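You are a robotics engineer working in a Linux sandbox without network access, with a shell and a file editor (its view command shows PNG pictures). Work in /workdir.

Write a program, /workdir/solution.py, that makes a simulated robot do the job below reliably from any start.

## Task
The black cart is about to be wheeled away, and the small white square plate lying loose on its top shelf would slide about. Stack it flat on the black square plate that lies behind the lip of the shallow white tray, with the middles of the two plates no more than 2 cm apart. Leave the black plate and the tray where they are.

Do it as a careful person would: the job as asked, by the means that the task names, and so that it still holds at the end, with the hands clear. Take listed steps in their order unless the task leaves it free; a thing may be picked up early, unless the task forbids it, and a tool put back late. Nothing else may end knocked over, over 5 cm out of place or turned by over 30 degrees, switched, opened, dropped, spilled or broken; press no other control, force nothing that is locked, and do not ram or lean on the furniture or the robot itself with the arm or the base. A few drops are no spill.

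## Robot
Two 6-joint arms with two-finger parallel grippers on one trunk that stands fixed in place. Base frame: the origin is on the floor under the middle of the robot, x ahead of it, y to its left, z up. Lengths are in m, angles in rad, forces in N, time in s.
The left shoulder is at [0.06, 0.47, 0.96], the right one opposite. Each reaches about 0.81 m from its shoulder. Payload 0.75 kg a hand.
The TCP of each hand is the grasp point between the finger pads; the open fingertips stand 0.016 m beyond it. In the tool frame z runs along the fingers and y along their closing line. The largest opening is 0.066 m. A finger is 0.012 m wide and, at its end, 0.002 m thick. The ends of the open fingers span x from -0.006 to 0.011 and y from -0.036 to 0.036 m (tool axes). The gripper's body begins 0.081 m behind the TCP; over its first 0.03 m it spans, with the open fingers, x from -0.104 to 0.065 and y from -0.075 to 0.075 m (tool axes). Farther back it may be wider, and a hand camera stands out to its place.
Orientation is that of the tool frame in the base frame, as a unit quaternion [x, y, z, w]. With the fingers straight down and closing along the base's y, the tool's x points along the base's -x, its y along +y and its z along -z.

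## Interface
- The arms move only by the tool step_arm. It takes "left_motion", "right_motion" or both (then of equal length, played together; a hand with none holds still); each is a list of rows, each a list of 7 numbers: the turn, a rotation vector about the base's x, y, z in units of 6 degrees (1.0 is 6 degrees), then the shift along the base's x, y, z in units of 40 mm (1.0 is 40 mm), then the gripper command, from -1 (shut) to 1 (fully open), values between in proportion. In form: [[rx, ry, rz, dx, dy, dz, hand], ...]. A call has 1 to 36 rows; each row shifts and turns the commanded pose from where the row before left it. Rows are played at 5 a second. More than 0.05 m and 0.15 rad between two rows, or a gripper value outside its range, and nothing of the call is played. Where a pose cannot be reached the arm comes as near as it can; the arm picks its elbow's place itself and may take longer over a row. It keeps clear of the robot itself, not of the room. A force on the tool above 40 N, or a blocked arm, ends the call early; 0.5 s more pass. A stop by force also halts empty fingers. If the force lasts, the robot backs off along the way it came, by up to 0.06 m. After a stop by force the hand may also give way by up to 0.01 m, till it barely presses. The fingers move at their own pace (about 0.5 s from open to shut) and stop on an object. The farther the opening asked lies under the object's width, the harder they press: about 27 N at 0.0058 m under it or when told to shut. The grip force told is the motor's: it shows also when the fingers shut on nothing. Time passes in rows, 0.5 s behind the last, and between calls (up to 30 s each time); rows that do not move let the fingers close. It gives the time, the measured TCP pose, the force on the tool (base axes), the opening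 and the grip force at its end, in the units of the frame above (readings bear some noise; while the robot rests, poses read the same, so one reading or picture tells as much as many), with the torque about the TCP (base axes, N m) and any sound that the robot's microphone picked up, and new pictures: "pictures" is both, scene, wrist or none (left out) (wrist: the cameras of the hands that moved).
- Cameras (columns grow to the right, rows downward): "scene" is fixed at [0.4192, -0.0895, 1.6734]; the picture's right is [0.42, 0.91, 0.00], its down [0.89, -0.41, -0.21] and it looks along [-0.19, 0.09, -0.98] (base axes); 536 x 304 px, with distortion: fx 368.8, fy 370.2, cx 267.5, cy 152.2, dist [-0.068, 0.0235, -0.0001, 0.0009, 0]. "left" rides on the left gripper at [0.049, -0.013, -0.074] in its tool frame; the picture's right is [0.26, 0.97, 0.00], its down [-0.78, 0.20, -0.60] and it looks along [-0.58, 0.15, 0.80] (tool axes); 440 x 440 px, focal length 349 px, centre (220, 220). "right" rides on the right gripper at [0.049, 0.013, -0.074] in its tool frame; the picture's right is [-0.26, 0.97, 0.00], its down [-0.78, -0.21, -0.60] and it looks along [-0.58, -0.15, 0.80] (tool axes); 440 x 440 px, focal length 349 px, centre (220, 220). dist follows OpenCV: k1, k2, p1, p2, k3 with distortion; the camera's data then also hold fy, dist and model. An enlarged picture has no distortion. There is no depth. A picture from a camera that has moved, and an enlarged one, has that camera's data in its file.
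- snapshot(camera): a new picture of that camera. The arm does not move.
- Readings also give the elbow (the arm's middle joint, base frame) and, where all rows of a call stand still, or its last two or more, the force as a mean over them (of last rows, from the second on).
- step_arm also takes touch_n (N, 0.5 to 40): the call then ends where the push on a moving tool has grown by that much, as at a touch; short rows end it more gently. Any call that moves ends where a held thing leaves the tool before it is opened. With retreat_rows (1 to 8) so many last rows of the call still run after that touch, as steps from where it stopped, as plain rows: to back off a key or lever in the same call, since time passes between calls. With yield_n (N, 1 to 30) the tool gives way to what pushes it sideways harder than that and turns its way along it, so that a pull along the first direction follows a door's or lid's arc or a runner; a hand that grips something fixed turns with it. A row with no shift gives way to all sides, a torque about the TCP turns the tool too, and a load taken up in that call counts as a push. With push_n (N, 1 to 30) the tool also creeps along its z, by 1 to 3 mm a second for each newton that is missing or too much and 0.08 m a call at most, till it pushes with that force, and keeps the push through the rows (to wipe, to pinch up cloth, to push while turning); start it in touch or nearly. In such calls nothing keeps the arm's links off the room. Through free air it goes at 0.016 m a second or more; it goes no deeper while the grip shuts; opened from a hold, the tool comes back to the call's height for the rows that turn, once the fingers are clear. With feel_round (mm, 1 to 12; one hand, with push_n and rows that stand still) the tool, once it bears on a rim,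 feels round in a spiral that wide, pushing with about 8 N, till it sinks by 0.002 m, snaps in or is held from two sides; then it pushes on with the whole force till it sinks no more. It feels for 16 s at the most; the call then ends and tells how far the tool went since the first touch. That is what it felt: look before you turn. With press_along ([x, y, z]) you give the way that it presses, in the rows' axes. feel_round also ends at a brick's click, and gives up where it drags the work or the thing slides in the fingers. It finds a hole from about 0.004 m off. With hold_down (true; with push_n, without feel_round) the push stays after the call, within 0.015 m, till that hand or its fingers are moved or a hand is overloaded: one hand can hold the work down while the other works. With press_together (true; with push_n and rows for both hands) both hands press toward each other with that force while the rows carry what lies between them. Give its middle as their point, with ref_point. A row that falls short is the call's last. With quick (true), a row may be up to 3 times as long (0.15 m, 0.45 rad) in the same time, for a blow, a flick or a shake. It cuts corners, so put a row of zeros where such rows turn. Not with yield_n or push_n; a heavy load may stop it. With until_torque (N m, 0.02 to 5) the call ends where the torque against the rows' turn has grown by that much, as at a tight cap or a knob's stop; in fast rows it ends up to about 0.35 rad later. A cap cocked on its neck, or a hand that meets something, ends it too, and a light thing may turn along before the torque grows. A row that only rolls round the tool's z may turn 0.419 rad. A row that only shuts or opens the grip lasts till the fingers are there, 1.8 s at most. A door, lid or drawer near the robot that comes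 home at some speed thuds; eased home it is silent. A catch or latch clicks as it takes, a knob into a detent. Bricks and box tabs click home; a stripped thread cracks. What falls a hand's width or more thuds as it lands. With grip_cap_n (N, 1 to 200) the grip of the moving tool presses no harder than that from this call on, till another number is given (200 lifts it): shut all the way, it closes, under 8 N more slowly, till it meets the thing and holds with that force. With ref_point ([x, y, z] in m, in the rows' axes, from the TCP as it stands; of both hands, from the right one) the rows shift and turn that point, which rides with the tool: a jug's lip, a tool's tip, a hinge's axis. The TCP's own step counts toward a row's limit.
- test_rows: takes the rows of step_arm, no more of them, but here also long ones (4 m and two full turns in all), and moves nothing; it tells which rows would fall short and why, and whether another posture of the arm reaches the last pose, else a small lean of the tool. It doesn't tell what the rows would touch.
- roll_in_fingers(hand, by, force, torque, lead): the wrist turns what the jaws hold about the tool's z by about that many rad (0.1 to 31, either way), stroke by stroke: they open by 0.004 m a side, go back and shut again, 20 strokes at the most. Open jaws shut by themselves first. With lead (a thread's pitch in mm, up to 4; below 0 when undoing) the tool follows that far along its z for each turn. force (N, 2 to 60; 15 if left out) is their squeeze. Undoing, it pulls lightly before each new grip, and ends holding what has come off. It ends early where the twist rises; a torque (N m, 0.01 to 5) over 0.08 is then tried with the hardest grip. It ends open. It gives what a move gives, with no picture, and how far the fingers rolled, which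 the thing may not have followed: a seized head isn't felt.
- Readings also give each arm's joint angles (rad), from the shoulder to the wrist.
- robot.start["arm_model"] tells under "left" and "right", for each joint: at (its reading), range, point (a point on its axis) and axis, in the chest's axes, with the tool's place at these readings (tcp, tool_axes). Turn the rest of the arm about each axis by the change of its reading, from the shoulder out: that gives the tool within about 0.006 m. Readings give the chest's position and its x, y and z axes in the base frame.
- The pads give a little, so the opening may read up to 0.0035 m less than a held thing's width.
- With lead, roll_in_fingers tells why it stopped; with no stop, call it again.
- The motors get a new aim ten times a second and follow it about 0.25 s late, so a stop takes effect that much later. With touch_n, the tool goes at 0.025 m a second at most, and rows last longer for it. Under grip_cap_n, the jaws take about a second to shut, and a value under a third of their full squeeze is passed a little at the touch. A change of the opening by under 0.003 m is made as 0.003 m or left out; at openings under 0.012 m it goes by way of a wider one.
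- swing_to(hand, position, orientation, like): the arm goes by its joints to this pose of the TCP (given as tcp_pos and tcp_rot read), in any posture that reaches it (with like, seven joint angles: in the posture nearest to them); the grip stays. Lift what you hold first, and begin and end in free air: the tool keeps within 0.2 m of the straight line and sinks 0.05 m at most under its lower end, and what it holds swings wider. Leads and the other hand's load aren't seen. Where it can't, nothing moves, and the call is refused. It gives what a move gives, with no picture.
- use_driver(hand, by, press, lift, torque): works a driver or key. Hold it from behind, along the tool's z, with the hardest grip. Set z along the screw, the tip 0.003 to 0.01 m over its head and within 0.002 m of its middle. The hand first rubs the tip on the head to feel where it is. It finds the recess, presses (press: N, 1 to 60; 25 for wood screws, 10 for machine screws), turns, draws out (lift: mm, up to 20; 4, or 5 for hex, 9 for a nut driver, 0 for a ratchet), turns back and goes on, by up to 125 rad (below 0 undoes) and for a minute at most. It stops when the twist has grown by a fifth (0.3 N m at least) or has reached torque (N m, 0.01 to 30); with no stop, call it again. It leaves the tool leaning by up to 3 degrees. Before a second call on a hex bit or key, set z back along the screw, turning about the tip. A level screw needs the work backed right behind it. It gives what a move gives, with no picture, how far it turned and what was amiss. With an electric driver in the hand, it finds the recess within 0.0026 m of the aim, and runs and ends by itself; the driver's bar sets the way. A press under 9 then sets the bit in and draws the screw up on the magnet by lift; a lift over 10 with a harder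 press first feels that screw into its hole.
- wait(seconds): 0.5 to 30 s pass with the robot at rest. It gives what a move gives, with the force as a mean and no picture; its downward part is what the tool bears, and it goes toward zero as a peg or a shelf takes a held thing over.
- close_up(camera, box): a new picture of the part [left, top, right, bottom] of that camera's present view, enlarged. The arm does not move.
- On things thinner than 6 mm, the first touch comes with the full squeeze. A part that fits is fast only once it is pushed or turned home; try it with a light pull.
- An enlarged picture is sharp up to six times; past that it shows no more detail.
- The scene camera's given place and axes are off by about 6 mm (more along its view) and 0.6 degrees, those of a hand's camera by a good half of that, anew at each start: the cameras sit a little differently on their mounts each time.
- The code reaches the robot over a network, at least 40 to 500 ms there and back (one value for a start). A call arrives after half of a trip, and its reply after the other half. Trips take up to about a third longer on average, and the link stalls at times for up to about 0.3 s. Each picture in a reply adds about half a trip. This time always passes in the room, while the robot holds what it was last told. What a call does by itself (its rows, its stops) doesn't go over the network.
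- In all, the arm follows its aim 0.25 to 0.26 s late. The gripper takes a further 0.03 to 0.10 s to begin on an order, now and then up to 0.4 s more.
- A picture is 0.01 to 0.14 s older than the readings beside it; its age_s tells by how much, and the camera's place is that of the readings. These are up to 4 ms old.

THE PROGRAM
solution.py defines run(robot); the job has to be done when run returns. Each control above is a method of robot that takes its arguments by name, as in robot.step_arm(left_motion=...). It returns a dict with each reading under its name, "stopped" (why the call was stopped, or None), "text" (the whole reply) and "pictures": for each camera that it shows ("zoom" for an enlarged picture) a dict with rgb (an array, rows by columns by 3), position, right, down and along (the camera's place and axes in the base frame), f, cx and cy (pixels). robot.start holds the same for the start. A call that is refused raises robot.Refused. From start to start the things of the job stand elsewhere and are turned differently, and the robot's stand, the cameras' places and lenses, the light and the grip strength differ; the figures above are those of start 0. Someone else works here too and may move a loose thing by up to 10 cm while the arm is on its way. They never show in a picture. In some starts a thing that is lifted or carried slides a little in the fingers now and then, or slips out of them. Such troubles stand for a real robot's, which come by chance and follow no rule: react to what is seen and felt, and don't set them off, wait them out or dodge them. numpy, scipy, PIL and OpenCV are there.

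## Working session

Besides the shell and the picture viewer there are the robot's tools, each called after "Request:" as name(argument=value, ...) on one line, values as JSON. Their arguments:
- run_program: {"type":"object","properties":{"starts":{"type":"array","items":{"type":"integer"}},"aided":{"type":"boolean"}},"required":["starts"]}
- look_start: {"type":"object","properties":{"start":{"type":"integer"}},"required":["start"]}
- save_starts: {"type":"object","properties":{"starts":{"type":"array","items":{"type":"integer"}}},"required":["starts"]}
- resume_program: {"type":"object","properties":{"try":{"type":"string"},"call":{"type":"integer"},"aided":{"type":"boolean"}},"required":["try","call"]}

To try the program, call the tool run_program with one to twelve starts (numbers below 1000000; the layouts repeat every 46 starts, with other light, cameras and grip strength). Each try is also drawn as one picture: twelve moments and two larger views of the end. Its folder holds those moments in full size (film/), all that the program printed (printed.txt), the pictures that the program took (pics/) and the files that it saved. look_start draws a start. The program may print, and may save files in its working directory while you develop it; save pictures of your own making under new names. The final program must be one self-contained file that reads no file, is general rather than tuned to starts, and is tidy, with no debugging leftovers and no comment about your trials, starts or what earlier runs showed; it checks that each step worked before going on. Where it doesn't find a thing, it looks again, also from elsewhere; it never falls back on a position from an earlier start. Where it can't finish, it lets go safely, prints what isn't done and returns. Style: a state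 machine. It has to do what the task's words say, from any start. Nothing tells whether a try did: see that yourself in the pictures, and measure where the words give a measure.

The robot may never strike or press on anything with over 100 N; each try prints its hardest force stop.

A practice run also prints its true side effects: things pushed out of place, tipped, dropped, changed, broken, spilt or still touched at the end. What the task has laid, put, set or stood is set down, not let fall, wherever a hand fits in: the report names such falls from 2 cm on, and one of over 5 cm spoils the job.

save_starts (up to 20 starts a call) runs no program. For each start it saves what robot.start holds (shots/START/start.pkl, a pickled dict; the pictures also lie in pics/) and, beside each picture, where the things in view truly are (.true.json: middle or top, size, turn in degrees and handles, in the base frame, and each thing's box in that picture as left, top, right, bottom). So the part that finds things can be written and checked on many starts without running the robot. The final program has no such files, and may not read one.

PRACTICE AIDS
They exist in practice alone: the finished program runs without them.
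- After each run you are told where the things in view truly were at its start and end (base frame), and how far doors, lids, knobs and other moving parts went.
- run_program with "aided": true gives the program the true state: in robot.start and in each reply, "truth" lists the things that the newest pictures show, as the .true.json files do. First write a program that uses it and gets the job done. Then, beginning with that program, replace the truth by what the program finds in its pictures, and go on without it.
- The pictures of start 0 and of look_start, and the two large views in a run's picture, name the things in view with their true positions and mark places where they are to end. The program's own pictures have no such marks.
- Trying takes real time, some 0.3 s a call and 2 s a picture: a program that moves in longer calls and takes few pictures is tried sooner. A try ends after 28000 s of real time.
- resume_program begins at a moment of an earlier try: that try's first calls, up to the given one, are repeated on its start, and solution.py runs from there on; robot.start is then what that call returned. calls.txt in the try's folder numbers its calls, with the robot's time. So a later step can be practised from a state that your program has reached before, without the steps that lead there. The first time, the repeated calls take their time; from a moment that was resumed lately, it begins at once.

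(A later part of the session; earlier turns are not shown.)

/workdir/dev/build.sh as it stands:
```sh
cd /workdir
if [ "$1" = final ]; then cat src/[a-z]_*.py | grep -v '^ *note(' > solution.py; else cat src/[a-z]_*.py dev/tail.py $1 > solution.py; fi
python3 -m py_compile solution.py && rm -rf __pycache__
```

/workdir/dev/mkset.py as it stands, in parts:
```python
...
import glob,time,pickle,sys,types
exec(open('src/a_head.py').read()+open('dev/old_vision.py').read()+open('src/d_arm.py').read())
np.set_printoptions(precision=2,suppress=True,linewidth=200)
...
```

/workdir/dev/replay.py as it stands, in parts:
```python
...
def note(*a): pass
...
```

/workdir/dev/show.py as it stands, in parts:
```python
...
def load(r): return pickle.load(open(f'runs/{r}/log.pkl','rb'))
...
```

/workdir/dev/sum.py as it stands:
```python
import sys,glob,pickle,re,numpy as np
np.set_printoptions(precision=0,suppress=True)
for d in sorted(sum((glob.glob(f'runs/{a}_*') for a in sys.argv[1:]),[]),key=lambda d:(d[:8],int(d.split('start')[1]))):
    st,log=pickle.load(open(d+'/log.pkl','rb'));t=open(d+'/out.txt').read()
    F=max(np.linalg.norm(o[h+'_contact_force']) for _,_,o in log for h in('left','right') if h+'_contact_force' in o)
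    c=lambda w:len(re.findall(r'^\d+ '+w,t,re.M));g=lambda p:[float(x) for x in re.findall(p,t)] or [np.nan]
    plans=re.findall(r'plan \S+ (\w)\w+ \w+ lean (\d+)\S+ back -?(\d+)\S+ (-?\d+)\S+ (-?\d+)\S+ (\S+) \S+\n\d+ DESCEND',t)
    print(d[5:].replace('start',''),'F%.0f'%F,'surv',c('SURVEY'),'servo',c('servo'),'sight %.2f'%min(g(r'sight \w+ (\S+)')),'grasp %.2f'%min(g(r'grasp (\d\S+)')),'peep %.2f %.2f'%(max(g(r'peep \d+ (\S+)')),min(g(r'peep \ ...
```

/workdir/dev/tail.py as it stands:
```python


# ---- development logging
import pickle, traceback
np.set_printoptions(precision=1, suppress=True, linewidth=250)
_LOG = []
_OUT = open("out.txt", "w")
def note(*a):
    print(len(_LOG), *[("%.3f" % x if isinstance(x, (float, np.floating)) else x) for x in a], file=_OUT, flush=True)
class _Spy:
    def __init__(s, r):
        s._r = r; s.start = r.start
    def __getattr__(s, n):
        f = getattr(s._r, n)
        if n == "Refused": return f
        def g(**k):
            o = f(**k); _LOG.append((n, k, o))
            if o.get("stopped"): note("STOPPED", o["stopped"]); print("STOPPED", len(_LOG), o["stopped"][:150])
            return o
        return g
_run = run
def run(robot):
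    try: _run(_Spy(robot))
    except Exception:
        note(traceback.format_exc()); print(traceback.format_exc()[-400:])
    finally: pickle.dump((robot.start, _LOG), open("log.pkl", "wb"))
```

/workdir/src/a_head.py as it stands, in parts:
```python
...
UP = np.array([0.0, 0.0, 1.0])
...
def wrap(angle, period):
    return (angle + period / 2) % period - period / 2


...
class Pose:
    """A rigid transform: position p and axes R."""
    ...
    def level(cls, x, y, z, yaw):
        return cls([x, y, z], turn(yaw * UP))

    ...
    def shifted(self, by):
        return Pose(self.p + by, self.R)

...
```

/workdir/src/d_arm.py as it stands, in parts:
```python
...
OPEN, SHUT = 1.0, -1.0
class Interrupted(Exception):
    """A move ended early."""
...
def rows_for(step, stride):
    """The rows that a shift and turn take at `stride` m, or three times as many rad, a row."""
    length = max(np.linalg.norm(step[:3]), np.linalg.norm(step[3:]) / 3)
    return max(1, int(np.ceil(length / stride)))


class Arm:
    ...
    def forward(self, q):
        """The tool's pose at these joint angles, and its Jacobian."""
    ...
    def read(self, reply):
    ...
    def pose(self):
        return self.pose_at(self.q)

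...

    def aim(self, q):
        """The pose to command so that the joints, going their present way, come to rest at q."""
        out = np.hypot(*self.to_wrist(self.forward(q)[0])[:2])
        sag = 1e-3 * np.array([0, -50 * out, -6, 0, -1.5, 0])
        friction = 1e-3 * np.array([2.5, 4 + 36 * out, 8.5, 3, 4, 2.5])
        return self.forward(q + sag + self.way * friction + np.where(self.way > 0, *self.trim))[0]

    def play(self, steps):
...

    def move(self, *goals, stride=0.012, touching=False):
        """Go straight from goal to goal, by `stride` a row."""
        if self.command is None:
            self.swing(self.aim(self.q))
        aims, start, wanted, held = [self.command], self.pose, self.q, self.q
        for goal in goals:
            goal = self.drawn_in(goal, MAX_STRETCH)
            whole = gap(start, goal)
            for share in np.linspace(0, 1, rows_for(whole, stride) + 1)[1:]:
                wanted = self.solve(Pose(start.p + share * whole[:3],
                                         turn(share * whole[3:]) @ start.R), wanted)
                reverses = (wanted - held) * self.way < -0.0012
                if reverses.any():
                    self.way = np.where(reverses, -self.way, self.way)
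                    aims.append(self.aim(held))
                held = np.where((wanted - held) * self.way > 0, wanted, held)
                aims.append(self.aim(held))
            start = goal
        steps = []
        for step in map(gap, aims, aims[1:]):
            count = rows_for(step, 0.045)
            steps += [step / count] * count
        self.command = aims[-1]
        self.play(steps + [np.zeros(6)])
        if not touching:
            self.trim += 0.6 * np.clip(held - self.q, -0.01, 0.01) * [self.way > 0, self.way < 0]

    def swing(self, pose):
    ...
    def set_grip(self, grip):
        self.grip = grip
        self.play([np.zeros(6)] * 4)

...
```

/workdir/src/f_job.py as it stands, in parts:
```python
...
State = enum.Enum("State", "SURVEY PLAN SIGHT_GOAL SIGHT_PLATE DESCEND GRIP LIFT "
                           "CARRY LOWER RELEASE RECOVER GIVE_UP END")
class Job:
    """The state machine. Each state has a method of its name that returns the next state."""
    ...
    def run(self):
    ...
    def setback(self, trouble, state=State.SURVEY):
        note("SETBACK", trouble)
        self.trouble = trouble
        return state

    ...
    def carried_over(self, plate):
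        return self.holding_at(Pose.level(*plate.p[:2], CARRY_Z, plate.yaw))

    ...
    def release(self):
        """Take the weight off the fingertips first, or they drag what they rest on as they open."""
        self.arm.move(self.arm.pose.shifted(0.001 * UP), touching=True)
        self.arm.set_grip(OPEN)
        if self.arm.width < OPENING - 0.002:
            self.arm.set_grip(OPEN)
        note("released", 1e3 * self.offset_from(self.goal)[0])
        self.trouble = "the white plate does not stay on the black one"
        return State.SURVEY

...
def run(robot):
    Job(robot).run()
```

Request:
run_program(starts=[50,51,53,59,88,115,2017,30011,412345,777777,123456,90001])

```text
start 50: the program ran to its end; ended at 68 s after 34 calls; force stops 0; side effects: none; picture: runs/012_start50/film.png
truly, at the start (base frame, m): plastic specimen middle [0.511, 0.02, 0.853], turned 0.0 degrees; plastic specimen middle [0.569, -0.13, 0.857], turned 2.0 degrees; specimen tray middle [0.531, -0.13, 0.856], turned 0.0 degrees; led driver middle [0.526, -0.314, 0.869], turned -8.0 degrees; power supply middle [0.521, -0.47, 0.871], turned -2.0 degrees
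truly, at the end (base frame, m): plastic specimen middle [0.568, -0.127, 0.863], turned -9.0 degrees; plastic specimen middle [0.568, -0.128, 0.857], turned 1.0 degrees; specimen tray middle [0.531, -0.128, 0.856], turned 0.0 degrees; power supply middle [0.521, -0.469, 0.871], turned -2.0 degrees; led driver middle [0.526, -0.312, 0.869], turned -8.0 degrees

start 51: the program ran to its end; ended at 52 s after 32 calls; force stops 0; side effects: none; picture: runs/012_start51/film.png
truly, at the start (base frame, m): plastic specimen middle [0.35, 0.208, 0.853], turned 0.0 degrees; plastic specimen middle [0.408, 0.058, 0.857], turned 2.0 degrees; specimen tray middle [0.37, 0.058, 0.856], turned 0.0 degrees; led driver middle [0.365, -0.126, 0.869], turned -8.0 degrees; power supply middle [0.36, -0.282, 0.871], turned -2.0 degrees; smoke sensor middle [0.567, -0.128, 0.872], turned 3.0 degrees; relay box middle [0.553, -0.292, 0.875], turned 0.0 degrees
truly, at the end (base frame, m): plastic specimen middle [0.41, 0.058, 0.863], turned 1.0 degrees; plastic specimen middle [0.408, 0.057, 0.857], turned 2.0 degrees; specimen tray middle [0.37, 0.058, 0.856], turned 0.0 degrees; power supply middle [0.36, -0.282, 0.871], turned -2.0 degrees; relay box middle [0.553, -0.293, 0.875], turned 0.0 degrees

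start 53: the program ran to its end; ended at 50 s after 32 calls; force stops 0; side effects: none; picture: runs/012_start53/film.png
truly, at the start (base frame, m): plastic specimen middle [0.4, 0.104, 0.853], turned 0.0 degrees; plastic specimen middle [0.458, -0.046, 0.857], turned 2.0 degrees; specimen tray middle [0.42, -0.046, 0.856], turned 0.0 degrees; led driver middle [0.415, -0.23, 0.869], turned -8.0 degrees; power supply middle [0.41, -0.386, 0.871], turned -2.0 degrees; smoke sensor middle [0.617, -0.232, 0.872], turned 3.0 degrees; relay box middle [0.603, -0.396, 0.875], turned 0.0 degrees
truly, at the end (base frame, m): plastic specimen middle [0.456, -0.048, 0.863], turned 12.0 degrees; plastic specimen middle [0.458, -0.048, 0.857], turned 2.0 degrees; specimen tray middle [0.42, -0.048, 0.856], turned 0.0 degrees; power supply middle [0.41, -0.388, 0.871], turned -2.0 degrees; relay box middle [0.603, -0.399, 0.875], turned 0.0 degrees; led driver middle [0.415, -0.232, 0.869], turned -8.0 degrees

start 59: the program ran to its end; ended at 53 s after 34 calls; force stops 0; side effects: none; picture: runs/012_start59/film.png
truly, at the start (base frame, m): plastic specimen middle [0.522, 0.02, 0.853], turned 0.0 degrees; plastic specimen middle [0.58, -0.13, 0.857], turned 2.0 degrees; specimen tray middle [0.542, -0.13, 0.856], turned 0.0 degrees; led driver middle [0.537, -0.314, 0.869], turned -8.0 degrees
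truly, at the end (base frame, m): plastic specimen middle [0.58, -0.128, 0.863], turned 3.0 degrees; plastic specimen middle [0.58, -0.13, 0.857], turned 2.0 degrees; specimen tray middle [0.542, -0.13, 0.856], turned 0.0 degrees; power supply middle [0.532, -0.47, 0.871], turned -2.0 degrees; led driver middle [0.537, -0.313, 0.869], turned -8.0 degrees

start 88: the program ran to its end; ended at 48 s after 32 calls; force stops 0; side effects: none; picture: runs/012_start88/film.png
truly, at the start (base frame, m): plastic specimen middle [0.323, -0.03, 0.853], turned 0.0 degrees; plastic specimen middle [0.381, -0.18, 0.857], turned 2.0 degrees; specimen tray middle [0.343, -0.18, 0.856], turned 0.0 degrees; led driver middle [0.338, -0.364, 0.869], turned -8.0 degrees; smoke sensor middle [0.54, -0.366, 0.872], turned 3.0 degrees; power supply middle [0.333, -0.52, 0.871], turned -2.0 degrees; relay box middle [0.526, -0.53, 0.875], turned 0.0 degrees
truly, at the end (base frame, m): plastic specimen middle [0.383, -0.177, 0.863], turned 2.0 degrees; plastic specimen middle [0.381, -0.179, 0.857], turned 2.0 degrees; specimen tray middle [0.343, -0.18, 0.856], turned 0.0 degrees; power supply middle [0.333, -0.52, 0.871], turned -2.0 degrees; relay box middle [0.526, -0.53, 0.875], turned 0.0 degrees; led driver middle [0.338, -0.363, 0.869], turned -8.0 degrees; smoke sensor middle [0.54, -0.365, 0.872], turned 3.0 degrees

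start 115: the program ran to its end; ended at 48 s after 32 calls; force stops 0; side effects: none; picture: runs/012_start115/film.png
truly, at the start (base frame, m): plastic specimen middle [0.297, 0.02, 0.853], turned 0.0 degrees; plastic specimen middle [0.355, -0.13, 0.857], turned 2.0 degrees; specimen tray middle [0.317, -0.13, 0.856], turned 0.0 degrees; led driver middle [0.312, -0.314, 0.869], turned -8.0 degrees; smoke sensor middle [0.514, -0.316, 0.872], turned 3.0 degrees; power supply middle [0.307, -0.47, 0.871], turned -2.0 degrees; relay box middle [0.5, -0.48, 0.875], turned 0.0 degrees
truly, at the end (base frame, m): plastic specimen middle [0.357, -0.128, 0.863], turned 2.0 degrees; plastic specimen middle [0.355, -0.129, 0.857], turned 2.0 degrees; specimen tray middle [0.317, -0.129, 0.856], turned 0.0 degrees; power supply middle [0.307, -0.469, 0.871], turned -2.0 degrees; relay box middle [0.5, -0.479, 0.875], turned 0.0 degrees; led driver middle [0.312, -0.312, 0.869], turned -8.0 degrees; smoke sensor middle [0.514, -0.314, 0.872], turned 3.0 degrees

start 2017: the program ran to its end; ended at 53 s after 32 calls; force stops 0; side effects: none; picture: runs/012_start2017/film.png
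truly, at the start (base frame, m): plastic specimen middle [0.473, 0.02, 0.853], turned 0.0 degrees; plastic specimen middle [0.531, -0.13, 0.857], turned 2.0 degrees; specimen tray middle [0.493, -0.13, 0.856], turned 0.0 degrees; led driver middle [0.488, -0.314, 0.869], turned -8.0 degrees; power supply middle [0.483, -0.47, 0.871], turned -2.0 degrees; smoke sensor middle [0.69, -0.316, 0.872], turned 3.0 degrees; relay box middle [0.676, -0.48, 0.875], turned 0.0 degrees
truly, at the end (base frame, m): plastic specimen middle [0.53, -0.128, 0.863], turned 1.0 degrees; plastic specimen middle [0.531, -0.13, 0.857], turned 2.0 degrees; specimen tray middle [0.493, -0.13, 0.856], turned 0.0 degrees; power supply middle [0.483, -0.47, 0.871], turned -2.0 degrees; led driver middle [0.488, -0.314, 0.869], turned -8.0 degrees; relay box middle [0.676, -0.48, 0.875], turned 0.0 degrees

start 30011: the program ran to its end; ended at 60 s after 34 calls; force stops 0; side effects: none; picture: runs/012_start30011/film.png
truly, at the start (base frame, m): plastic specimen middle [0.366, 0.07, 0.853], turned 0.0 degrees; plastic specimen middle [0.424, -0.08, 0.857], turned 2.0 degrees; specimen tray middle [0.386, -0.08, 0.856], turned 0.0 degrees; led driver middle [0.381, -0.264, 0.869], turned -8.0 degrees; power supply middle [0.376, -0.42, 0.871], turned -2.0 degrees; smoke sensor middle [0.583, -0.266, 0.872], turned 3.0 degrees; relay box middle [0.569, -0.43, 0.875], turned 0.0 degrees
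truly, at the end (base frame, m): plastic specimen middle [0.423, -0.079, 0.863], turned 2.0 degrees; plastic specimen middle [0.424, -0.08, 0.857], turned 2.0 degrees; specimen tray middle [0.386, -0.08, 0.856], turned 0.0 degrees; power supply middle [0.376, -0.42, 0.871], turned -2.0 degrees; relay box middle [0.569, -0.43, 0.875], turned 0.0 degrees; led driver middle [0.381, -0.264, 0.869], turned -8.0 degrees; smoke sensor middle [0.583, -0.266, 0.872], turned 3.0 degrees

start 412345: the program ran to its end; ended at 47 s after 32 calls; force stops 0; side effects: none; picture: runs/012_start412345/film.png
truly, at the start (base frame, m): plastic specimen middle [0.4, -0.166, 0.853], turned 0.0 degrees; plastic specimen middle [0.458, -0.316, 0.857], turned 2.0 degrees; specimen tray middle [0.42, -0.316, 0.856], turned 0.0 degrees; led driver middle [0.415, -0.5, 0.869], turned -8.0 degrees; power supply middle [0.41, -0.656, 0.871], turned -2.0 degrees; smoke sensor middle [0.617, -0.502, 0.872], turned 3.0 degrees; relay box middle [0.603, -0.666, 0.875], turned 0.0 degrees
truly, at the end (base frame, m): plastic specimen middle [0.458, -0.315, 0.863], turned 1.0 degrees; plastic specimen middle [0.459, -0.315, 0.857], turned 2.0 degrees; specimen tray middle [0.42, -0.315, 0.856], turned 0.0 degrees; led driver middle [0.415, -0.498, 0.869], turned -8.0 degrees; power supply middle [0.41, -0.655, 0.871], turned -2.0 degrees; smoke sensor middle [0.617, -0.501, 0.872], turned 3.0 degrees; relay box middle [0.603, -0.665, 0.875], turned 0.0 degrees

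start 777777: the program ran to its end; ended at 54 s after 32 calls; force stops 0; side effects: none; picture: runs/012_start777777/film.png
truly, at the start (base frame, m): plastic specimen middle [0.4, -0.134, 0.853], turned 0.0 degrees; plastic specimen middle [0.458, -0.284, 0.857], turned 2.0 degrees; specimen tray middle [0.42, -0.284, 0.856], turned 0.0 degrees; led driver middle [0.415, -0.468, 0.869], turned -8.0 degrees; power supply middle [0.41, -0.624, 0.871], turned -2.0 degrees; smoke sensor middle [0.617, -0.47, 0.872], turned 3.0 degrees; relay box middle [0.603, -0.634, 0.875], turned 0.0 degrees
truly, at the end (base frame, m): plastic specimen middle [0.458, -0.282, 0.863], turned 2.0 degrees; plastic specimen middle [0.458, -0.284, 0.857], turned 2.0 degrees; specimen tray middle [0.42, -0.284, 0.856], turned 0.0 degrees; power supply middle [0.41, -0.624, 0.871], turned -2.0 degrees; led driver middle [0.415, -0.467, 0.869], turned -8.0 degrees; relay box middle [0.603, -0.634, 0.875], turned 0.0 degrees; smoke sensor middle [0.617, -0.47, 0.872], turned 3.0 degrees

start 123456: the program ran to its end; ended at 106 s after 58 calls; force stops 0; side effects: none; picture: runs/012_start123456/film.png
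truly, at the start (base frame, m): plastic specimen middle [0.508, 0.07, 0.853], turned 0.0 degrees; plastic specimen middle [0.566, -0.08, 0.857], turned 2.0 degrees; specimen tray middle [0.528, -0.08, 0.856], turned 0.0 degrees; led driver middle [0.523, -0.264, 0.869], turned -8.0 degrees; power supply middle [0.518, -0.42, 0.871], turned -2.0 degrees
truly, at the end (base frame, m): plastic specimen middle [0.568, -0.08, 0.863], turned -78.0 degrees; plastic specimen middle [0.566, -0.079, 0.857], turned 2.0 degrees; specimen tray middle [0.528, -0.079, 0.856], turned 0.0 degrees; power supply middle [0.518, -0.419, 0.871], turned -2.0 degrees; led driver middle [0.523, -0.262, 0.869], turned -8.0 degrees

start 90001: the program ran to its end; ended at 60 s after 33 calls; force stops 0; side effects: none; picture: runs/012_start90001/film.png
truly, at the start (base frame, m): plastic specimen middle [0.493, 0.02, 0.853], turned 0.0 degrees; plastic specimen middle [0.551, -0.13, 0.857], turned 2.0 degrees; specimen tray middle [0.513, -0.13, 0.856], turned 0.0 degrees; led driver middle [0.508, -0.314, 0.869], turned -8.0 degrees; power supply middle [0.503, -0.47, 0.871], turned -2.0 degrees
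truly, at the end (base frame, m): plastic specimen middle [0.55, -0.13, 0.863], turned -8.0 degrees; plastic specimen middle [0.553, -0.128, 0.857], turned 2.0 degrees; specimen tray middle [0.513, -0.128, 0.856], turned 0.0 degrees; power supply middle [0.503, -0.468, 0.871], turned -2.0 degrees; led driver middle [0.508, -0.312, 0.869], turned -8.0 degrees; relay box middle [0.696, -0.478, 0.875], turned 0.0 degrees
```

```bash
cd /workdir && python3 dev/sum.py 012; grep -h released runs/012_*/out.txt; cat runs/012_start50/printed.txt | tail -5
```

```text
012_50 F31 surv 2 servo 4 sight 0.90 grasp 0.81 peep 0.29 93.84 bare 0.15 [-3.1  1.2  6. ] ['r 40 15 90 82 0.567'] []
012_51 F24 surv 2 servo 3 sight 0.95 grasp 0.84 peep 0.36 138.79 bare 0.03 [2.7 0.4 6. ] ['l 10 0 -90 -88 0.382'] []
012_53 F25 surv 2 servo 3 sight 0.91 grasp 0.74 peep 0.21 98.08 bare 0.06 [-2.5 -0.5  6. ] ['l 36 8 -89 -78 0.418'] []
012_59 F38 surv 2 servo 4 sight 0.90 grasp 0.83 peep 0.20 96.77 bare 0.05 [0.2 2.  6. ] ['r 40 15 1 2 0.582'] []
012_88 F23 surv 2 servo 3 sight 0.93 grasp 0.83 peep 0.19 123.86 bare 0.08 [3.7 2.6 6. ] ['r 0 0 90 92 0.533'] []
012_115 F21 surv 2 servo 3 sight 0.95 grasp 0.87 peep 0.24 121.79 bare 0.05 [3.3 2.7 6. ] ['r 10 0 86 92 0.525'] []
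012_2017 F24 surv 2 servo 3 sight 0.92 grasp 0.84 peep 0.26 71.70 bare 0.04 [-2.1  1.5  6. ] ['r 36 8 90 91 0.551'] []
012_30011 F22 surv 2 servo 4 sight 0.95 grasp 0.83 peep 0.32 81.95 bare 0.11 [-1.7  0.5  6. ] ['r 32 0 88 92 0.533'] []
012_90001 F26 surv 2 servo 3 sight 0.93 grasp 0.80 peep 0.27 94.68 bare 0.10 [-0.8 -1.   6. ] ['r 40 8 90 83 0.565'] []
012_123456 F30 surv 3 servo 7 sight 0.86 grasp 0.84 peep 0.29 114.68 bare 0.09 [ 0.2 -0.4  6. ] ['l 26 8 0 -45 0.539', 'r 36 8 44 13 0.549'] []
012_412345 F18 surv 2 servo 3 sight 0.94 grasp 0.86 peep 0.18 153.02 bare 0.05 [-0.2 -0.5  6. ] ['r 0 0 3 2 0.476'] []
012_777777 F20 surv 2 servo 3 sight 0.93 grasp 0.83 peep 0.35 144.02 bare 0.01 [1.2 1.8 6. ] ['r 0 0 2 2 0.497'] []
27 released [ 2.2 -0.9  4.9]
23 released [-0.  -1.3 -0.2]
53 released [ 0.3 -1.6  0.6]
27 released [1.1 0.8 0.8]
29 released [0.2 1.2 1.7]
27 released [-0.2  0.7  2.2]
29 released [1.2 1.3 0.6]
27 released [0.8 1.1 2.3]
27 released [ 1.1 -4.9  1. ]
29 released [-0.6  1.3  1.1]
27 released [1.7 1.3 3.9]
27 released [ 2.1 -1.8  2.8]
28 released [-0.5  2.9  0.4]
```

View /workdir/runs/012_start123456/film.png

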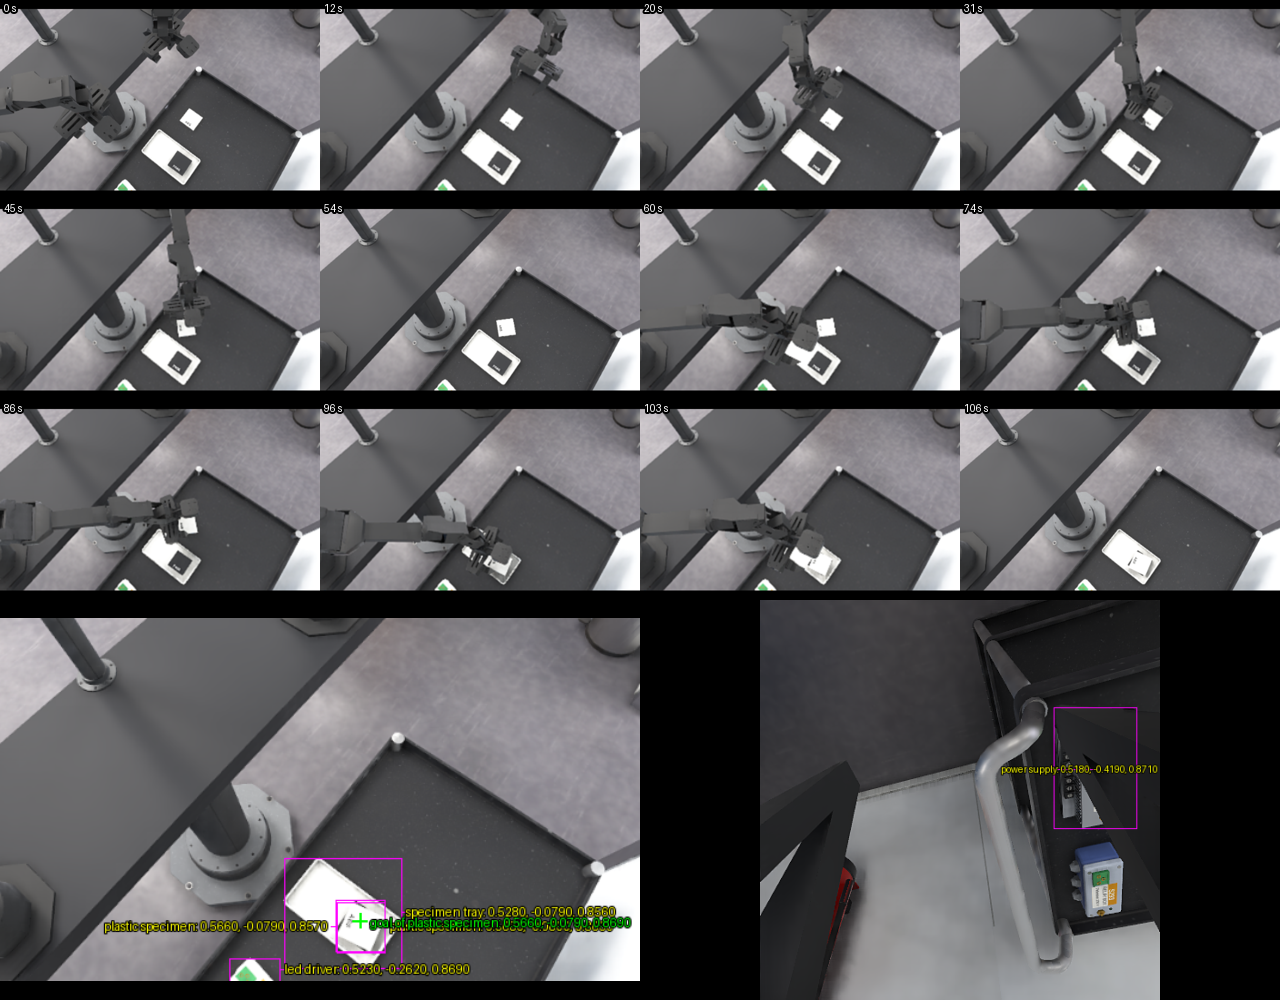

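```bash
cd /workdir && cat > dev/ed.py <<'EOF'
def sub(f,a,b):
    f='/workdir/src/'+f;s=open(f).read();assert s.count(a)==1,(f,a,s.count(a));open(f,'w').write(s.replace(a,b))
EOF
PYTHONPATH=dev python3 -B - <<'EOF'
from ed import sub
sub('d_arm.py','''    def aim(self, q):
        """The pose to command so that the joints, going their present way, come to rest at q."""
''','''    def aim(self, q, way=0):
        """The pose to command so that joints going this way (1, -1, or 0 at rest) end at q."""
''')
sub('d_arm.py','''        return self.forward(q + sag + self.way * friction + np.where(self.way > 0, *self.trim))[0]
''','''        trim = ((1 + way) * self.trim[0] + (1 - way) * self.trim[1]) / 2
        return self.forward(q + sag + way * friction + trim)[0]
''')
sub('d_arm.py','''                    aims.append(self.aim(held))
                held = np.where((wanted - held) * self.way > 0, wanted, held)
                aims.append(self.aim(held))
''','''                    aims.append(self.aim(held, self.way))
                held = np.where((wanted - held) * self.way > 0, wanted, held)
                aims.append(self.aim(held, self.way))
''')
sub('d_arm.py','''        steps = []
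        for step in map(gap, aims, aims[1:]):
            count = rows_for(step, 0.045)
            steps += [step / count] * count
        self.command = aims[-1]
        self.play(steps + [np.zeros(6)])
        if not touching:
            self.trim += 0.6 * np.clip(held - self.q, -0.01, 0.01) * [self.way > 0, self.way < 0]
''','''        self.follow(aims)
        if not touching:
            self.trim += 0.6 * np.clip(held - self.q, -0.01, 0.01) * [self.way > 0, self.way < 0]

    def relax(self):
        """Stay in place, but stop pressing."""
        self.follow([self.aim(self.q)])
''')
sub('d_arm.py','''        aims, start, wanted, held = [self.command], self.pose, self.q, self.q
''','''        aims, start, wanted, held = [], self.pose, self.q, self.q
''')
sub('d_arm.py','''    def move(self, *goals''','''    def follow(self, aims):
        steps = []
        for step in map(gap, [self.command] + aims, aims):
            count = rows_for(step, 0.045)
            steps += [step / count] * count
        self.command = aims[-1]
        self.play(steps + [np.zeros(6)])

    def move(self, *goals''')
sub('f_job.py','''        self.arm.move(self.arm.pose.shifted(0.001 * UP), touching=True)
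''','''        self.arm.relax()
''')
EOF
cat > dev/mkextra.py <<'EOF'
import sys,pickle
F={}
for a in sys.argv[1:]:
    n,f=a.split('=');st=pickle.load(open(f'/workdir/shots/{n}/start.pkl','rb'))
    F[tuple(st['left_tcp_pos'])+tuple(st['right_tcp_pos'])]=f.split(':')
open('/workdir/dev/extra.py','w').write(f'\n_F={F!r}\n'+open('/workdir/dev/faults.py').read())
EOF
cat > dev/faults.py <<'EOF'
_run0=_run
def _run(robot):
    key=np.r_[robot.start['left_tcp_pos'],robot.start['right_tcp_pos']]
    k=min(_F,key=lambda k:np.abs(key-k).max())
    if np.abs(key-k).max()>.003: return _run0(robot)
    kind,*a=_F[k];a=[float(x) for x in a];note('FAULT',kind,a)
    job=Job(robot);fired=[]
    def once():
        if fired: return False
        fired.append(1);return True
    if kind=='slip':
        carry=job.carry
        def f():
            if job.stacks and once():
                arm=job.arm;p=arm.pose@job.grasp.inv;g=job.goal
                mid=Pose.level(*(p.p+a[0]*(g.p-p.p)),p.yaw+a[0]*wrap(g.yaw-p.yaw,2*np.pi))
                arm.move(job.carried_over(p),job.carried_over(mid),stride=.015);arm.set_grip(OPEN);arm.set_grip(SHUT);arm.command=None
                raise Interrupted('left the tool')
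            return carry()
        job.carry=f
    if kind=='droop':
        carry=job.carry
        def f():
            if job.stacks and once():
                arm=job.arm
                for cap in (1,200): arm.read(robot.step_arm(**{arm.hand+'_motion':[[0]*6+[-1]]*int(a[0] if cap==1 else 3)},grip_cap_n=cap))
            return carry()
        job.carry=f
    if kind=='white':
        sp=job.sight_plate
        def f():
            if once(): job.white=job.white.shifted([a[0],a[1],0])
            return sp()
        job.sight_plate=f
    if kind=='goal':
        lift=job.lift
        def f():
            if job.stacks and once(): job.goal=job.goal.shifted([a[0],a[1],0])
            return lift()
        job.lift=f
    if kind=='stop':
        step=robot.step_arm;cnt=[0]
        def f(**k):
            cnt[0]+=1
            if cnt[0] in a:
                k={n:v[:max(1,len(v)//2)] for n,v in k.items()}
                return dict(step(**k),stopped='injected')
            return step(**k)
        robot.step_arm=f
    if kind=='blind':
        snap=robot.snapshot
        def f(**k):
            o=snap(**k)
            if k['camera']=='scene':o['pictures']['scene']['rgb']=np.random.default_rng(0).integers(40,50,o['pictures']['scene']['rgb'].shape).astype(np.uint8)
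            return o
        robot.snapshot=f
    if kind=='giveup':
        job.carry=lambda:job.setback('test',State.GIVE_UP)
    job.run()
EOF
python3 dev/mkextra.py 0=slip:0.3 1=slip:0.45 2=slip:0.6 3=slip:0.75 6=slip:0.88 9=slip:0.55 16=slip:0.5 25=slip:0.7 39=droop:8 7=droop:3 10=white:0.05:0.05 12=goal:0.0:0.06 && sh dev/build.sh dev/extra.py
```

```text
(no output)
```

Request:
run_program(starts=[0,1,2,3,6,9,16,25,39,7,10,12], aided=true)

```text
start 0: the program ran to its end; ended at 91 s after 58 calls; force stops 0; side effects: none; picture: runs/013_start0/film.png
truly, at the start (base frame, m): plastic specimen middle [0.383, 0.02, 0.853], turned 0.0 degrees; plastic specimen middle [0.441, -0.13, 0.857], turned 2.0 degrees; specimen tray middle [0.403, -0.13, 0.856], turned 0.0 degrees; led driver middle [0.398, -0.314, 0.869], turned -8.0 degrees; smoke sensor middle [0.6, -0.316, 0.872], turned 3.0 degrees; power supply middle [0.393, -0.47, 0.871], turned -2.0 degrees; relay box middle [0.586, -0.48, 0.875], turned 0.0 degrees
truly, at the end (base frame, m): plastic specimen middle [0.44, -0.13, 0.863], turned 1.0 degrees; plastic specimen middle [0.438, -0.129, 0.857], turned 2.0 degrees; specimen tray middle [0.403, -0.129, 0.856], turned 0.0 degrees; power supply middle [0.393, -0.469, 0.871], turned -2.0 degrees; led driver middle [0.398, -0.313, 0.869], turned -8.0 degrees; relay box middle [0.586, -0.48, 0.875], turned 0.0 degrees

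start 1: the program ran to its end; ended at 79 s after 53 calls; force stops 0; side effects: none; picture: runs/013_start1/film.png
truly, at the start (base frame, m): plastic specimen middle [0.4, -0.166, 0.853], turned 0.0 degrees; plastic specimen middle [0.458, -0.316, 0.857], turned 2.0 degrees; specimen tray middle [0.42, -0.316, 0.856], turned 0.0 degrees; led driver middle [0.415, -0.5, 0.869], turned -8.0 degrees; power supply middle [0.41, -0.656, 0.871], turned -2.0 degrees; smoke sensor middle [0.617, -0.502, 0.872], turned 3.0 degrees; relay box middle [0.603, -0.666, 0.875], turned 0.0 degrees
truly, at the end (base frame, m): plastic specimen middle [0.46, -0.317, 0.863], turned 2.0 degrees; plastic specimen middle [0.458, -0.316, 0.857], turned 2.0 degrees; specimen tray middle [0.42, -0.316, 0.856], turned 0.0 degrees; led driver middle [0.415, -0.499, 0.869], turned -8.0 degrees; power supply middle [0.41, -0.656, 0.871], turned -2.0 degrees; smoke sensor middle [0.617, -0.502, 0.872], turned 3.0 degrees; relay box middle [0.603, -0.666, 0.875], turned 0.0 degrees

start 2: the program ran to its end; ended at 87 s after 53 calls; force stops 0; side effects: none; picture: runs/013_start2/film.png
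truly, at the start (base frame, m): plastic specimen middle [0.374, 0.02, 0.853], turned 0.0 degrees; plastic specimen middle [0.432, -0.13, 0.857], turned 2.0 degrees; specimen tray middle [0.394, -0.13, 0.856], turned 0.0 degrees; led driver middle [0.389, -0.314, 0.869], turned -8.0 degrees; power supply middle [0.384, -0.47, 0.871], turned -2.0 degrees; smoke sensor middle [0.591, -0.316, 0.872], turned 3.0 degrees
truly, at the end (base frame, m): plastic specimen middle [0.431, -0.127, 0.863], turned 2.0 degrees; plastic specimen middle [0.432, -0.129, 0.857], turned 2.0 degrees; specimen tray middle [0.394, -0.129, 0.856], turned 0.0 degrees; power supply middle [0.384, -0.469, 0.871], turned -2.0 degrees; relay box middle [0.577, -0.48, 0.875], turned 0.0 degrees; led driver middle [0.389, -0.313, 0.869], turned -8.0 degrees; smoke sensor middle [0.591, -0.315, 0.872], turned 3.0 degrees

start 3: the program ran to its end; ended at 83 s after 55 calls; force stops 0; side effects: none; picture: runs/013_start3/film.png
truly, at the start (base frame, m): plastic specimen middle [0.35, 0.145, 0.853], turned 0.0 degrees; plastic specimen middle [0.408, -0.005, 0.857], turned 2.0 degrees; specimen tray middle [0.37, -0.005, 0.856], turned 0.0 degrees; led driver middle [0.365, -0.189, 0.869], turned -8.0 degrees; power supply middle [0.36, -0.345, 0.871], turned -2.0 degrees; smoke sensor middle [0.567, -0.191, 0.872], turned 3.0 degrees; relay box middle [0.553, -0.355, 0.875], turned 0.0 degrees
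truly, at the end (base frame, m): plastic specimen middle [0.408, -0.007, 0.863], turned 2.0 degrees; plastic specimen middle [0.405, -0.007, 0.857], turned 2.0 degrees; specimen tray middle [0.37, -0.007, 0.856], turned 0.0 degrees; power supply middle [0.36, -0.347, 0.871], turned -2.0 degrees; relay box middle [0.553, -0.357, 0.875], turned 0.0 degrees; led driver middle [0.365, -0.19, 0.869], turned -8.0 degrees

start 6: the program ran to its end; ended at 82 s after 53 calls; force stops 0; side effects: none; picture: runs/013_start6/film.png
truly, at the start (base frame, m): plastic specimen middle [0.339, 0.07, 0.853], turned 0.0 degrees; plastic specimen middle [0.397, -0.08, 0.857], turned 2.0 degrees; specimen tray middle [0.359, -0.08, 0.856], turned 0.0 degrees; led driver middle [0.354, -0.264, 0.869], turned -8.0 degrees; smoke sensor middle [0.556, -0.266, 0.872], turned 3.0 degrees; power supply middle [0.349, -0.42, 0.871], turned -2.0 degrees; relay box middle [0.542, -0.43, 0.875], turned 0.0 degrees
truly, at the end (base frame, m): plastic specimen middle [0.396, -0.075, 0.863], turned 1.0 degrees; plastic specimen middle [0.391, -0.076, 0.857], turned 3.0 degrees; specimen tray middle [0.359, -0.075, 0.856], turned 0.0 degrees; power supply middle [0.349, -0.415, 0.871], turned -2.0 degrees; relay box middle [0.542, -0.426, 0.875], turned 0.0 degrees; led driver middle [0.354, -0.259, 0.869], turned -8.0 degrees; smoke sensor middle [0.556, -0.261, 0.872], turned 3.0 degrees

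start 9: the program ran to its end; ended at 81 s after 53 calls; force stops 0; side effects: none; picture: runs/013_start9/film.png
truly, at the start (base frame, m): plastic specimen middle [0.4, -0.134, 0.853], turned 0.0 degrees; plastic specimen middle [0.458, -0.284, 0.857], turned 2.0 degrees; specimen tray middle [0.42, -0.284, 0.856], turned 0.0 degrees; led driver middle [0.415, -0.468, 0.869], turned -8.0 degrees; power supply middle [0.41, -0.624, 0.871], turned -2.0 degrees; smoke sensor middle [0.617, -0.47, 0.872], turned 3.0 degrees; relay box middle [0.603, -0.634, 0.875], turned 0.0 degrees
truly, at the end (base frame, m): plastic specimen middle [0.459, -0.282, 0.863], turned 2.0 degrees; plastic specimen middle [0.455, -0.281, 0.857], turned 2.0 degrees; specimen tray middle [0.42, -0.28, 0.856], turned 0.0 degrees; power supply middle [0.41, -0.62, 0.871], turned -2.0 degrees; led driver middle [0.415, -0.464, 0.869], turned -8.0 degrees; relay box middle [0.603, -0.631, 0.875], turned 0.0 degrees; smoke sensor middle [0.617, -0.466, 0.872], turned 3.0 degrees

start 16: the program ran to its end; ended at 97 s after 67 calls; force stops 0; side effects: none; picture: runs/013_start16/film.png
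truly, at the start (base frame, m): plastic specimen middle [0.481, 0.02, 0.853], turned 0.0 degrees; plastic specimen middle [0.539, -0.13, 0.857], turned 2.0 degrees; specimen tray middle [0.501, -0.13, 0.856], turned 0.0 degrees; led driver middle [0.496, -0.314, 0.869], turned -8.0 degrees; power supply middle [0.491, -0.47, 0.871], turned -2.0 degrees; smoke sensor middle [0.698, -0.316, 0.872], turned 3.0 degrees; relay box middle [0.684, -0.48, 0.875], turned 0.0 degrees
truly, at the end (base frame, m): plastic specimen middle [0.539, -0.128, 0.863], turned 2.0 degrees; plastic specimen middle [0.54, -0.127, 0.857], turned 2.0 degrees; specimen tray middle [0.501, -0.129, 0.856], turned 0.0 degrees; power supply middle [0.491, -0.469, 0.871], turned -2.0 degrees; led driver middle [0.496, -0.312, 0.869], turned -8.0 degrees; relay box middle [0.684, -0.479, 0.875], turned 0.0 degrees

start 25: the program ran to its end; ended at 83 s after 53 calls; force stops 0; side effects: none; picture: runs/013_start25/film.png
truly, at the start (base frame, m): plastic specimen middle [0.493, 0.02, 0.853], turned 0.0 degrees; plastic specimen middle [0.551, -0.13, 0.857], turned 2.0 degrees; specimen tray middle [0.513, -0.13, 0.856], turned 0.0 degrees; led driver middle [0.508, -0.314, 0.869], turned -8.0 degrees; power supply middle [0.503, -0.47, 0.871], turned -2.0 degrees; smoke sensor middle [0.71, -0.316, 0.872], turned 3.0 degrees
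truly, at the end (base frame, m): plastic specimen middle [0.553, -0.13, 0.863], turned 2.0 degrees; plastic specimen middle [0.552, -0.133, 0.857], turned 2.0 degrees; specimen tray middle [0.513, -0.129, 0.856], turned 0.0 degrees; power supply middle [0.503, -0.469, 0.871], turned -1.0 degrees; led driver middle [0.508, -0.312, 0.869], turned -8.0 degrees; relay box middle [0.696, -0.479, 0.875], turned 0.0 degrees

start 39: the program ran to its end; ended at 55 s after 34 calls; force stops 0; side effects: none; picture: runs/013_start39/film.png
truly, at the start (base frame, m): plastic specimen middle [0.473, 0.02, 0.853], turned 0.0 degrees; plastic specimen middle [0.531, -0.13, 0.857], turned 2.0 degrees; specimen tray middle [0.493, -0.13, 0.856], turned 0.0 degrees; led driver middle [0.488, -0.314, 0.869], turned -8.0 degrees; power supply middle [0.483, -0.47, 0.871], turned -2.0 degrees
truly, at the end (base frame, m): plastic specimen middle [0.532, -0.127, 0.863], turned 2.0 degrees; plastic specimen middle [0.531, -0.13, 0.857], turned 2.0 degrees; specimen tray middle [0.493, -0.13, 0.856], turned 0.0 degrees; power supply middle [0.483, -0.47, 0.871], turned -2.0 degrees; led driver middle [0.488, -0.314, 0.869], turned -8.0 degrees; relay box middle [0.676, -0.48, 0.875], turned 0.0 degrees

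start 7: the program ran to its end; ended at 53 s after 34 calls; force stops 0; side effects: none; picture: runs/013_start7/film.png
truly, at the start (base frame, m): plastic specimen middle [0.4, 0.104, 0.853], turned 0.0 degrees; plastic specimen middle [0.458, -0.046, 0.857], turned 2.0 degrees; specimen tray middle [0.42, -0.046, 0.856], turned 0.0 degrees; led driver middle [0.415, -0.23, 0.869], turned -8.0 degrees; power supply middle [0.41, -0.386, 0.871], turned -2.0 degrees; smoke sensor middle [0.617, -0.232, 0.872], turned 3.0 degrees; relay box middle [0.603, -0.396, 0.875], turned 0.0 degrees
truly, at the end (base frame, m): plastic specimen middle [0.459, -0.049, 0.863], turned 12.0 degrees; plastic specimen middle [0.46, -0.047, 0.857], turned 2.0 degrees; specimen tray middle [0.42, -0.047, 0.856], turned 0.0 degrees; power supply middle [0.41, -0.387, 0.871], turned -2.0 degrees; relay box middle [0.603, -0.397, 0.875], turned 0.0 degrees; led driver middle [0.415, -0.231, 0.869], turned -8.0 degrees

start 10: the program ran to its end; ended at 72 s after 44 calls; force stops 0; side effects: none; picture: runs/013_start10/film.png
truly, at the start (base frame, m): plastic specimen middle [0.376, 0.07, 0.853], turned 0.0 degrees; plastic specimen middle [0.434, -0.08, 0.857], turned 2.0 degrees; specimen tray middle [0.396, -0.08, 0.856], turned 0.0 degrees; led driver middle [0.391, -0.264, 0.869], turned -8.0 degrees; power supply middle [0.386, -0.42, 0.871], turned -2.0 degrees; smoke sensor middle [0.593, -0.266, 0.872], turned 3.0 degrees; relay box middle [0.579, -0.43, 0.875], turned 0.0 degrees
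truly, at the end (base frame, m): plastic specimen middle [0.434, -0.08, 0.863], turned 2.0 degrees; plastic specimen middle [0.435, -0.079, 0.857], turned 2.0 degrees; specimen tray middle [0.396, -0.079, 0.856], turned 0.0 degrees; power supply middle [0.386, -0.419, 0.871], turned -2.0 degrees; relay box middle [0.579, -0.43, 0.875], turned 0.0 degrees; led driver middle [0.391, -0.263, 0.869], turned -8.0 degrees

start 12: the program ran to its end; ended at 92 s after 64 calls; force stops 0; side effects: none; picture: runs/013_start12/film.png
truly, at the start (base frame, m): plastic specimen middle [0.3, 0.039, 0.853], turned 0.0 degrees; plastic specimen middle [0.358, -0.111, 0.857], turned 2.0 degrees; specimen tray middle [0.32, -0.111, 0.856], turned 0.0 degrees; led driver middle [0.315, -0.295, 0.869], turned -8.0 degrees; smoke sensor middle [0.517, -0.297, 0.872], turned 3.0 degrees; power supply middle [0.31, -0.451, 0.871], turned -2.0 degrees; relay box middle [0.503, -0.461, 0.875], turned 0.0 degrees
truly, at the end (base frame, m): plastic specimen middle [0.359, -0.107, 0.863], turned 2.0 degrees; plastic specimen middle [0.359, -0.106, 0.857], turned 2.0 degrees; specimen tray middle [0.32, -0.107, 0.856], turned 0.0 degrees; power supply middle [0.31, -0.447, 0.871], turned -2.0 degrees; relay box middle [0.503, -0.457, 0.875], turned 0.0 degrees; led driver middle [0.315, -0.29, 0.869], turned -8.0 degrees; smoke sensor middle [0.517, -0.292, 0.872], turned 3.0 degrees
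```

```bash
cd /workdir && python3 dev/sum.py 013
```

```text
013_0 F24 surv 3 servo 6 sight 0.95 grasp 0.86 peep 0.27 121.71 bare 0.03 [-2.  -0.3  6. ] ['r 26 0 91 92 0.522', 'r 20 0 91 92 0.514'] ['24 stop left the tool']
013_1 F20 surv 3 servo 6 sight 0.93 grasp 0.87 peep 0.16 130.28 bare 0.08 [ 1.1 -2.8  6. ] ['r 0 0 3 2 0.477', 'r 0 0 94 92 0.458'] ['24 stop left the tool']
013_2 F24 surv 3 servo 6 sight 0.93 grasp 0.82 peep 0.28 94.80 bare 0.08 [-1.8  1.5  6. ] ['r 20 0 90 92 0.531', 'r 26 0 90 92 0.520'] ['24 stop left the tool']
013_3 F20 surv 3 servo 7 sight 0.91 grasp 0.83 peep 0.23 130.10 bare 0.09 [ 0.4 -1.4  6. ] ['l 26 0 -89 -88 0.382', 'l 26 0 -88 -88 0.496'] ['26 stop left the tool']
013_6 F29 surv 3 servo 6 sight 0.94 grasp 0.85 peep 0.18 134.58 bare 0.10 [ 0.4 -0.5  6. ] ['r 26 0 88 92 0.534', 'r 0 0 90 92 0.534'] ['24 stop left the tool']
013_7 F26 surv 2 servo 3 sight 0.93 grasp 0.84 peep 0.23 92.37 bare 0.07 [ 1.1 -1.1  6. ] ['l 36 8 -89 -78 0.417'] []
013_9 F23 surv 3 servo 6 sight 0.94 grasp 0.83 peep 0.22 140.09 bare 0.08 [-2.3 -3.3  6. ] ['r 0 0 2 2 0.496', 'r 0 0 92 88 0.499'] ['24 stop left the tool']
013_10 F34 surv 3 servo 3 sight 0.37 grasp 0.83 peep 0.26 88.06 bare 0.12 [-3.4 -0.9  6. ] ['r 32 0 91 92 0.538'] ['12 SETBACK the hand camera does not find the white plate']
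013_12 F21 surv 3 servo 7 sight 0.90 grasp 0.83 peep 1.07 78.25 bare 0.07 [ 0.4 -1.6  6. ] ['r 20 0 88 91 0.510', 'r 20 0 90 91 0.512'] ['23 SETBACK the black plate has been moved']
013_16 F27 surv 3 servo 13 sight 0.83 grasp 0.81 peep 0.26 108.04 bare 0.03 [1.2 0.8 6. ] ['r 36 8 92 92 0.561', 'r 45 8 92 92 0.551'] ['26 stop left the tool']
013_25 F29 surv 3 servo 6 sight 0.91 grasp 0.83 peep 0.20 167.96 bare 0.07 [ 0.5 -1.7  6. ] ['r 40 8 90 82 0.562', 'r 32 8 -5 2 0.538'] ['24 stop left the tool']
013_39 F25 surv 2 servo 3 sight 0.94 grasp 0.83 peep 0.30 116.57 bare 0.11 [-2.   2.6  6. ] ['r 36 8 90 92 0.551'] []
```

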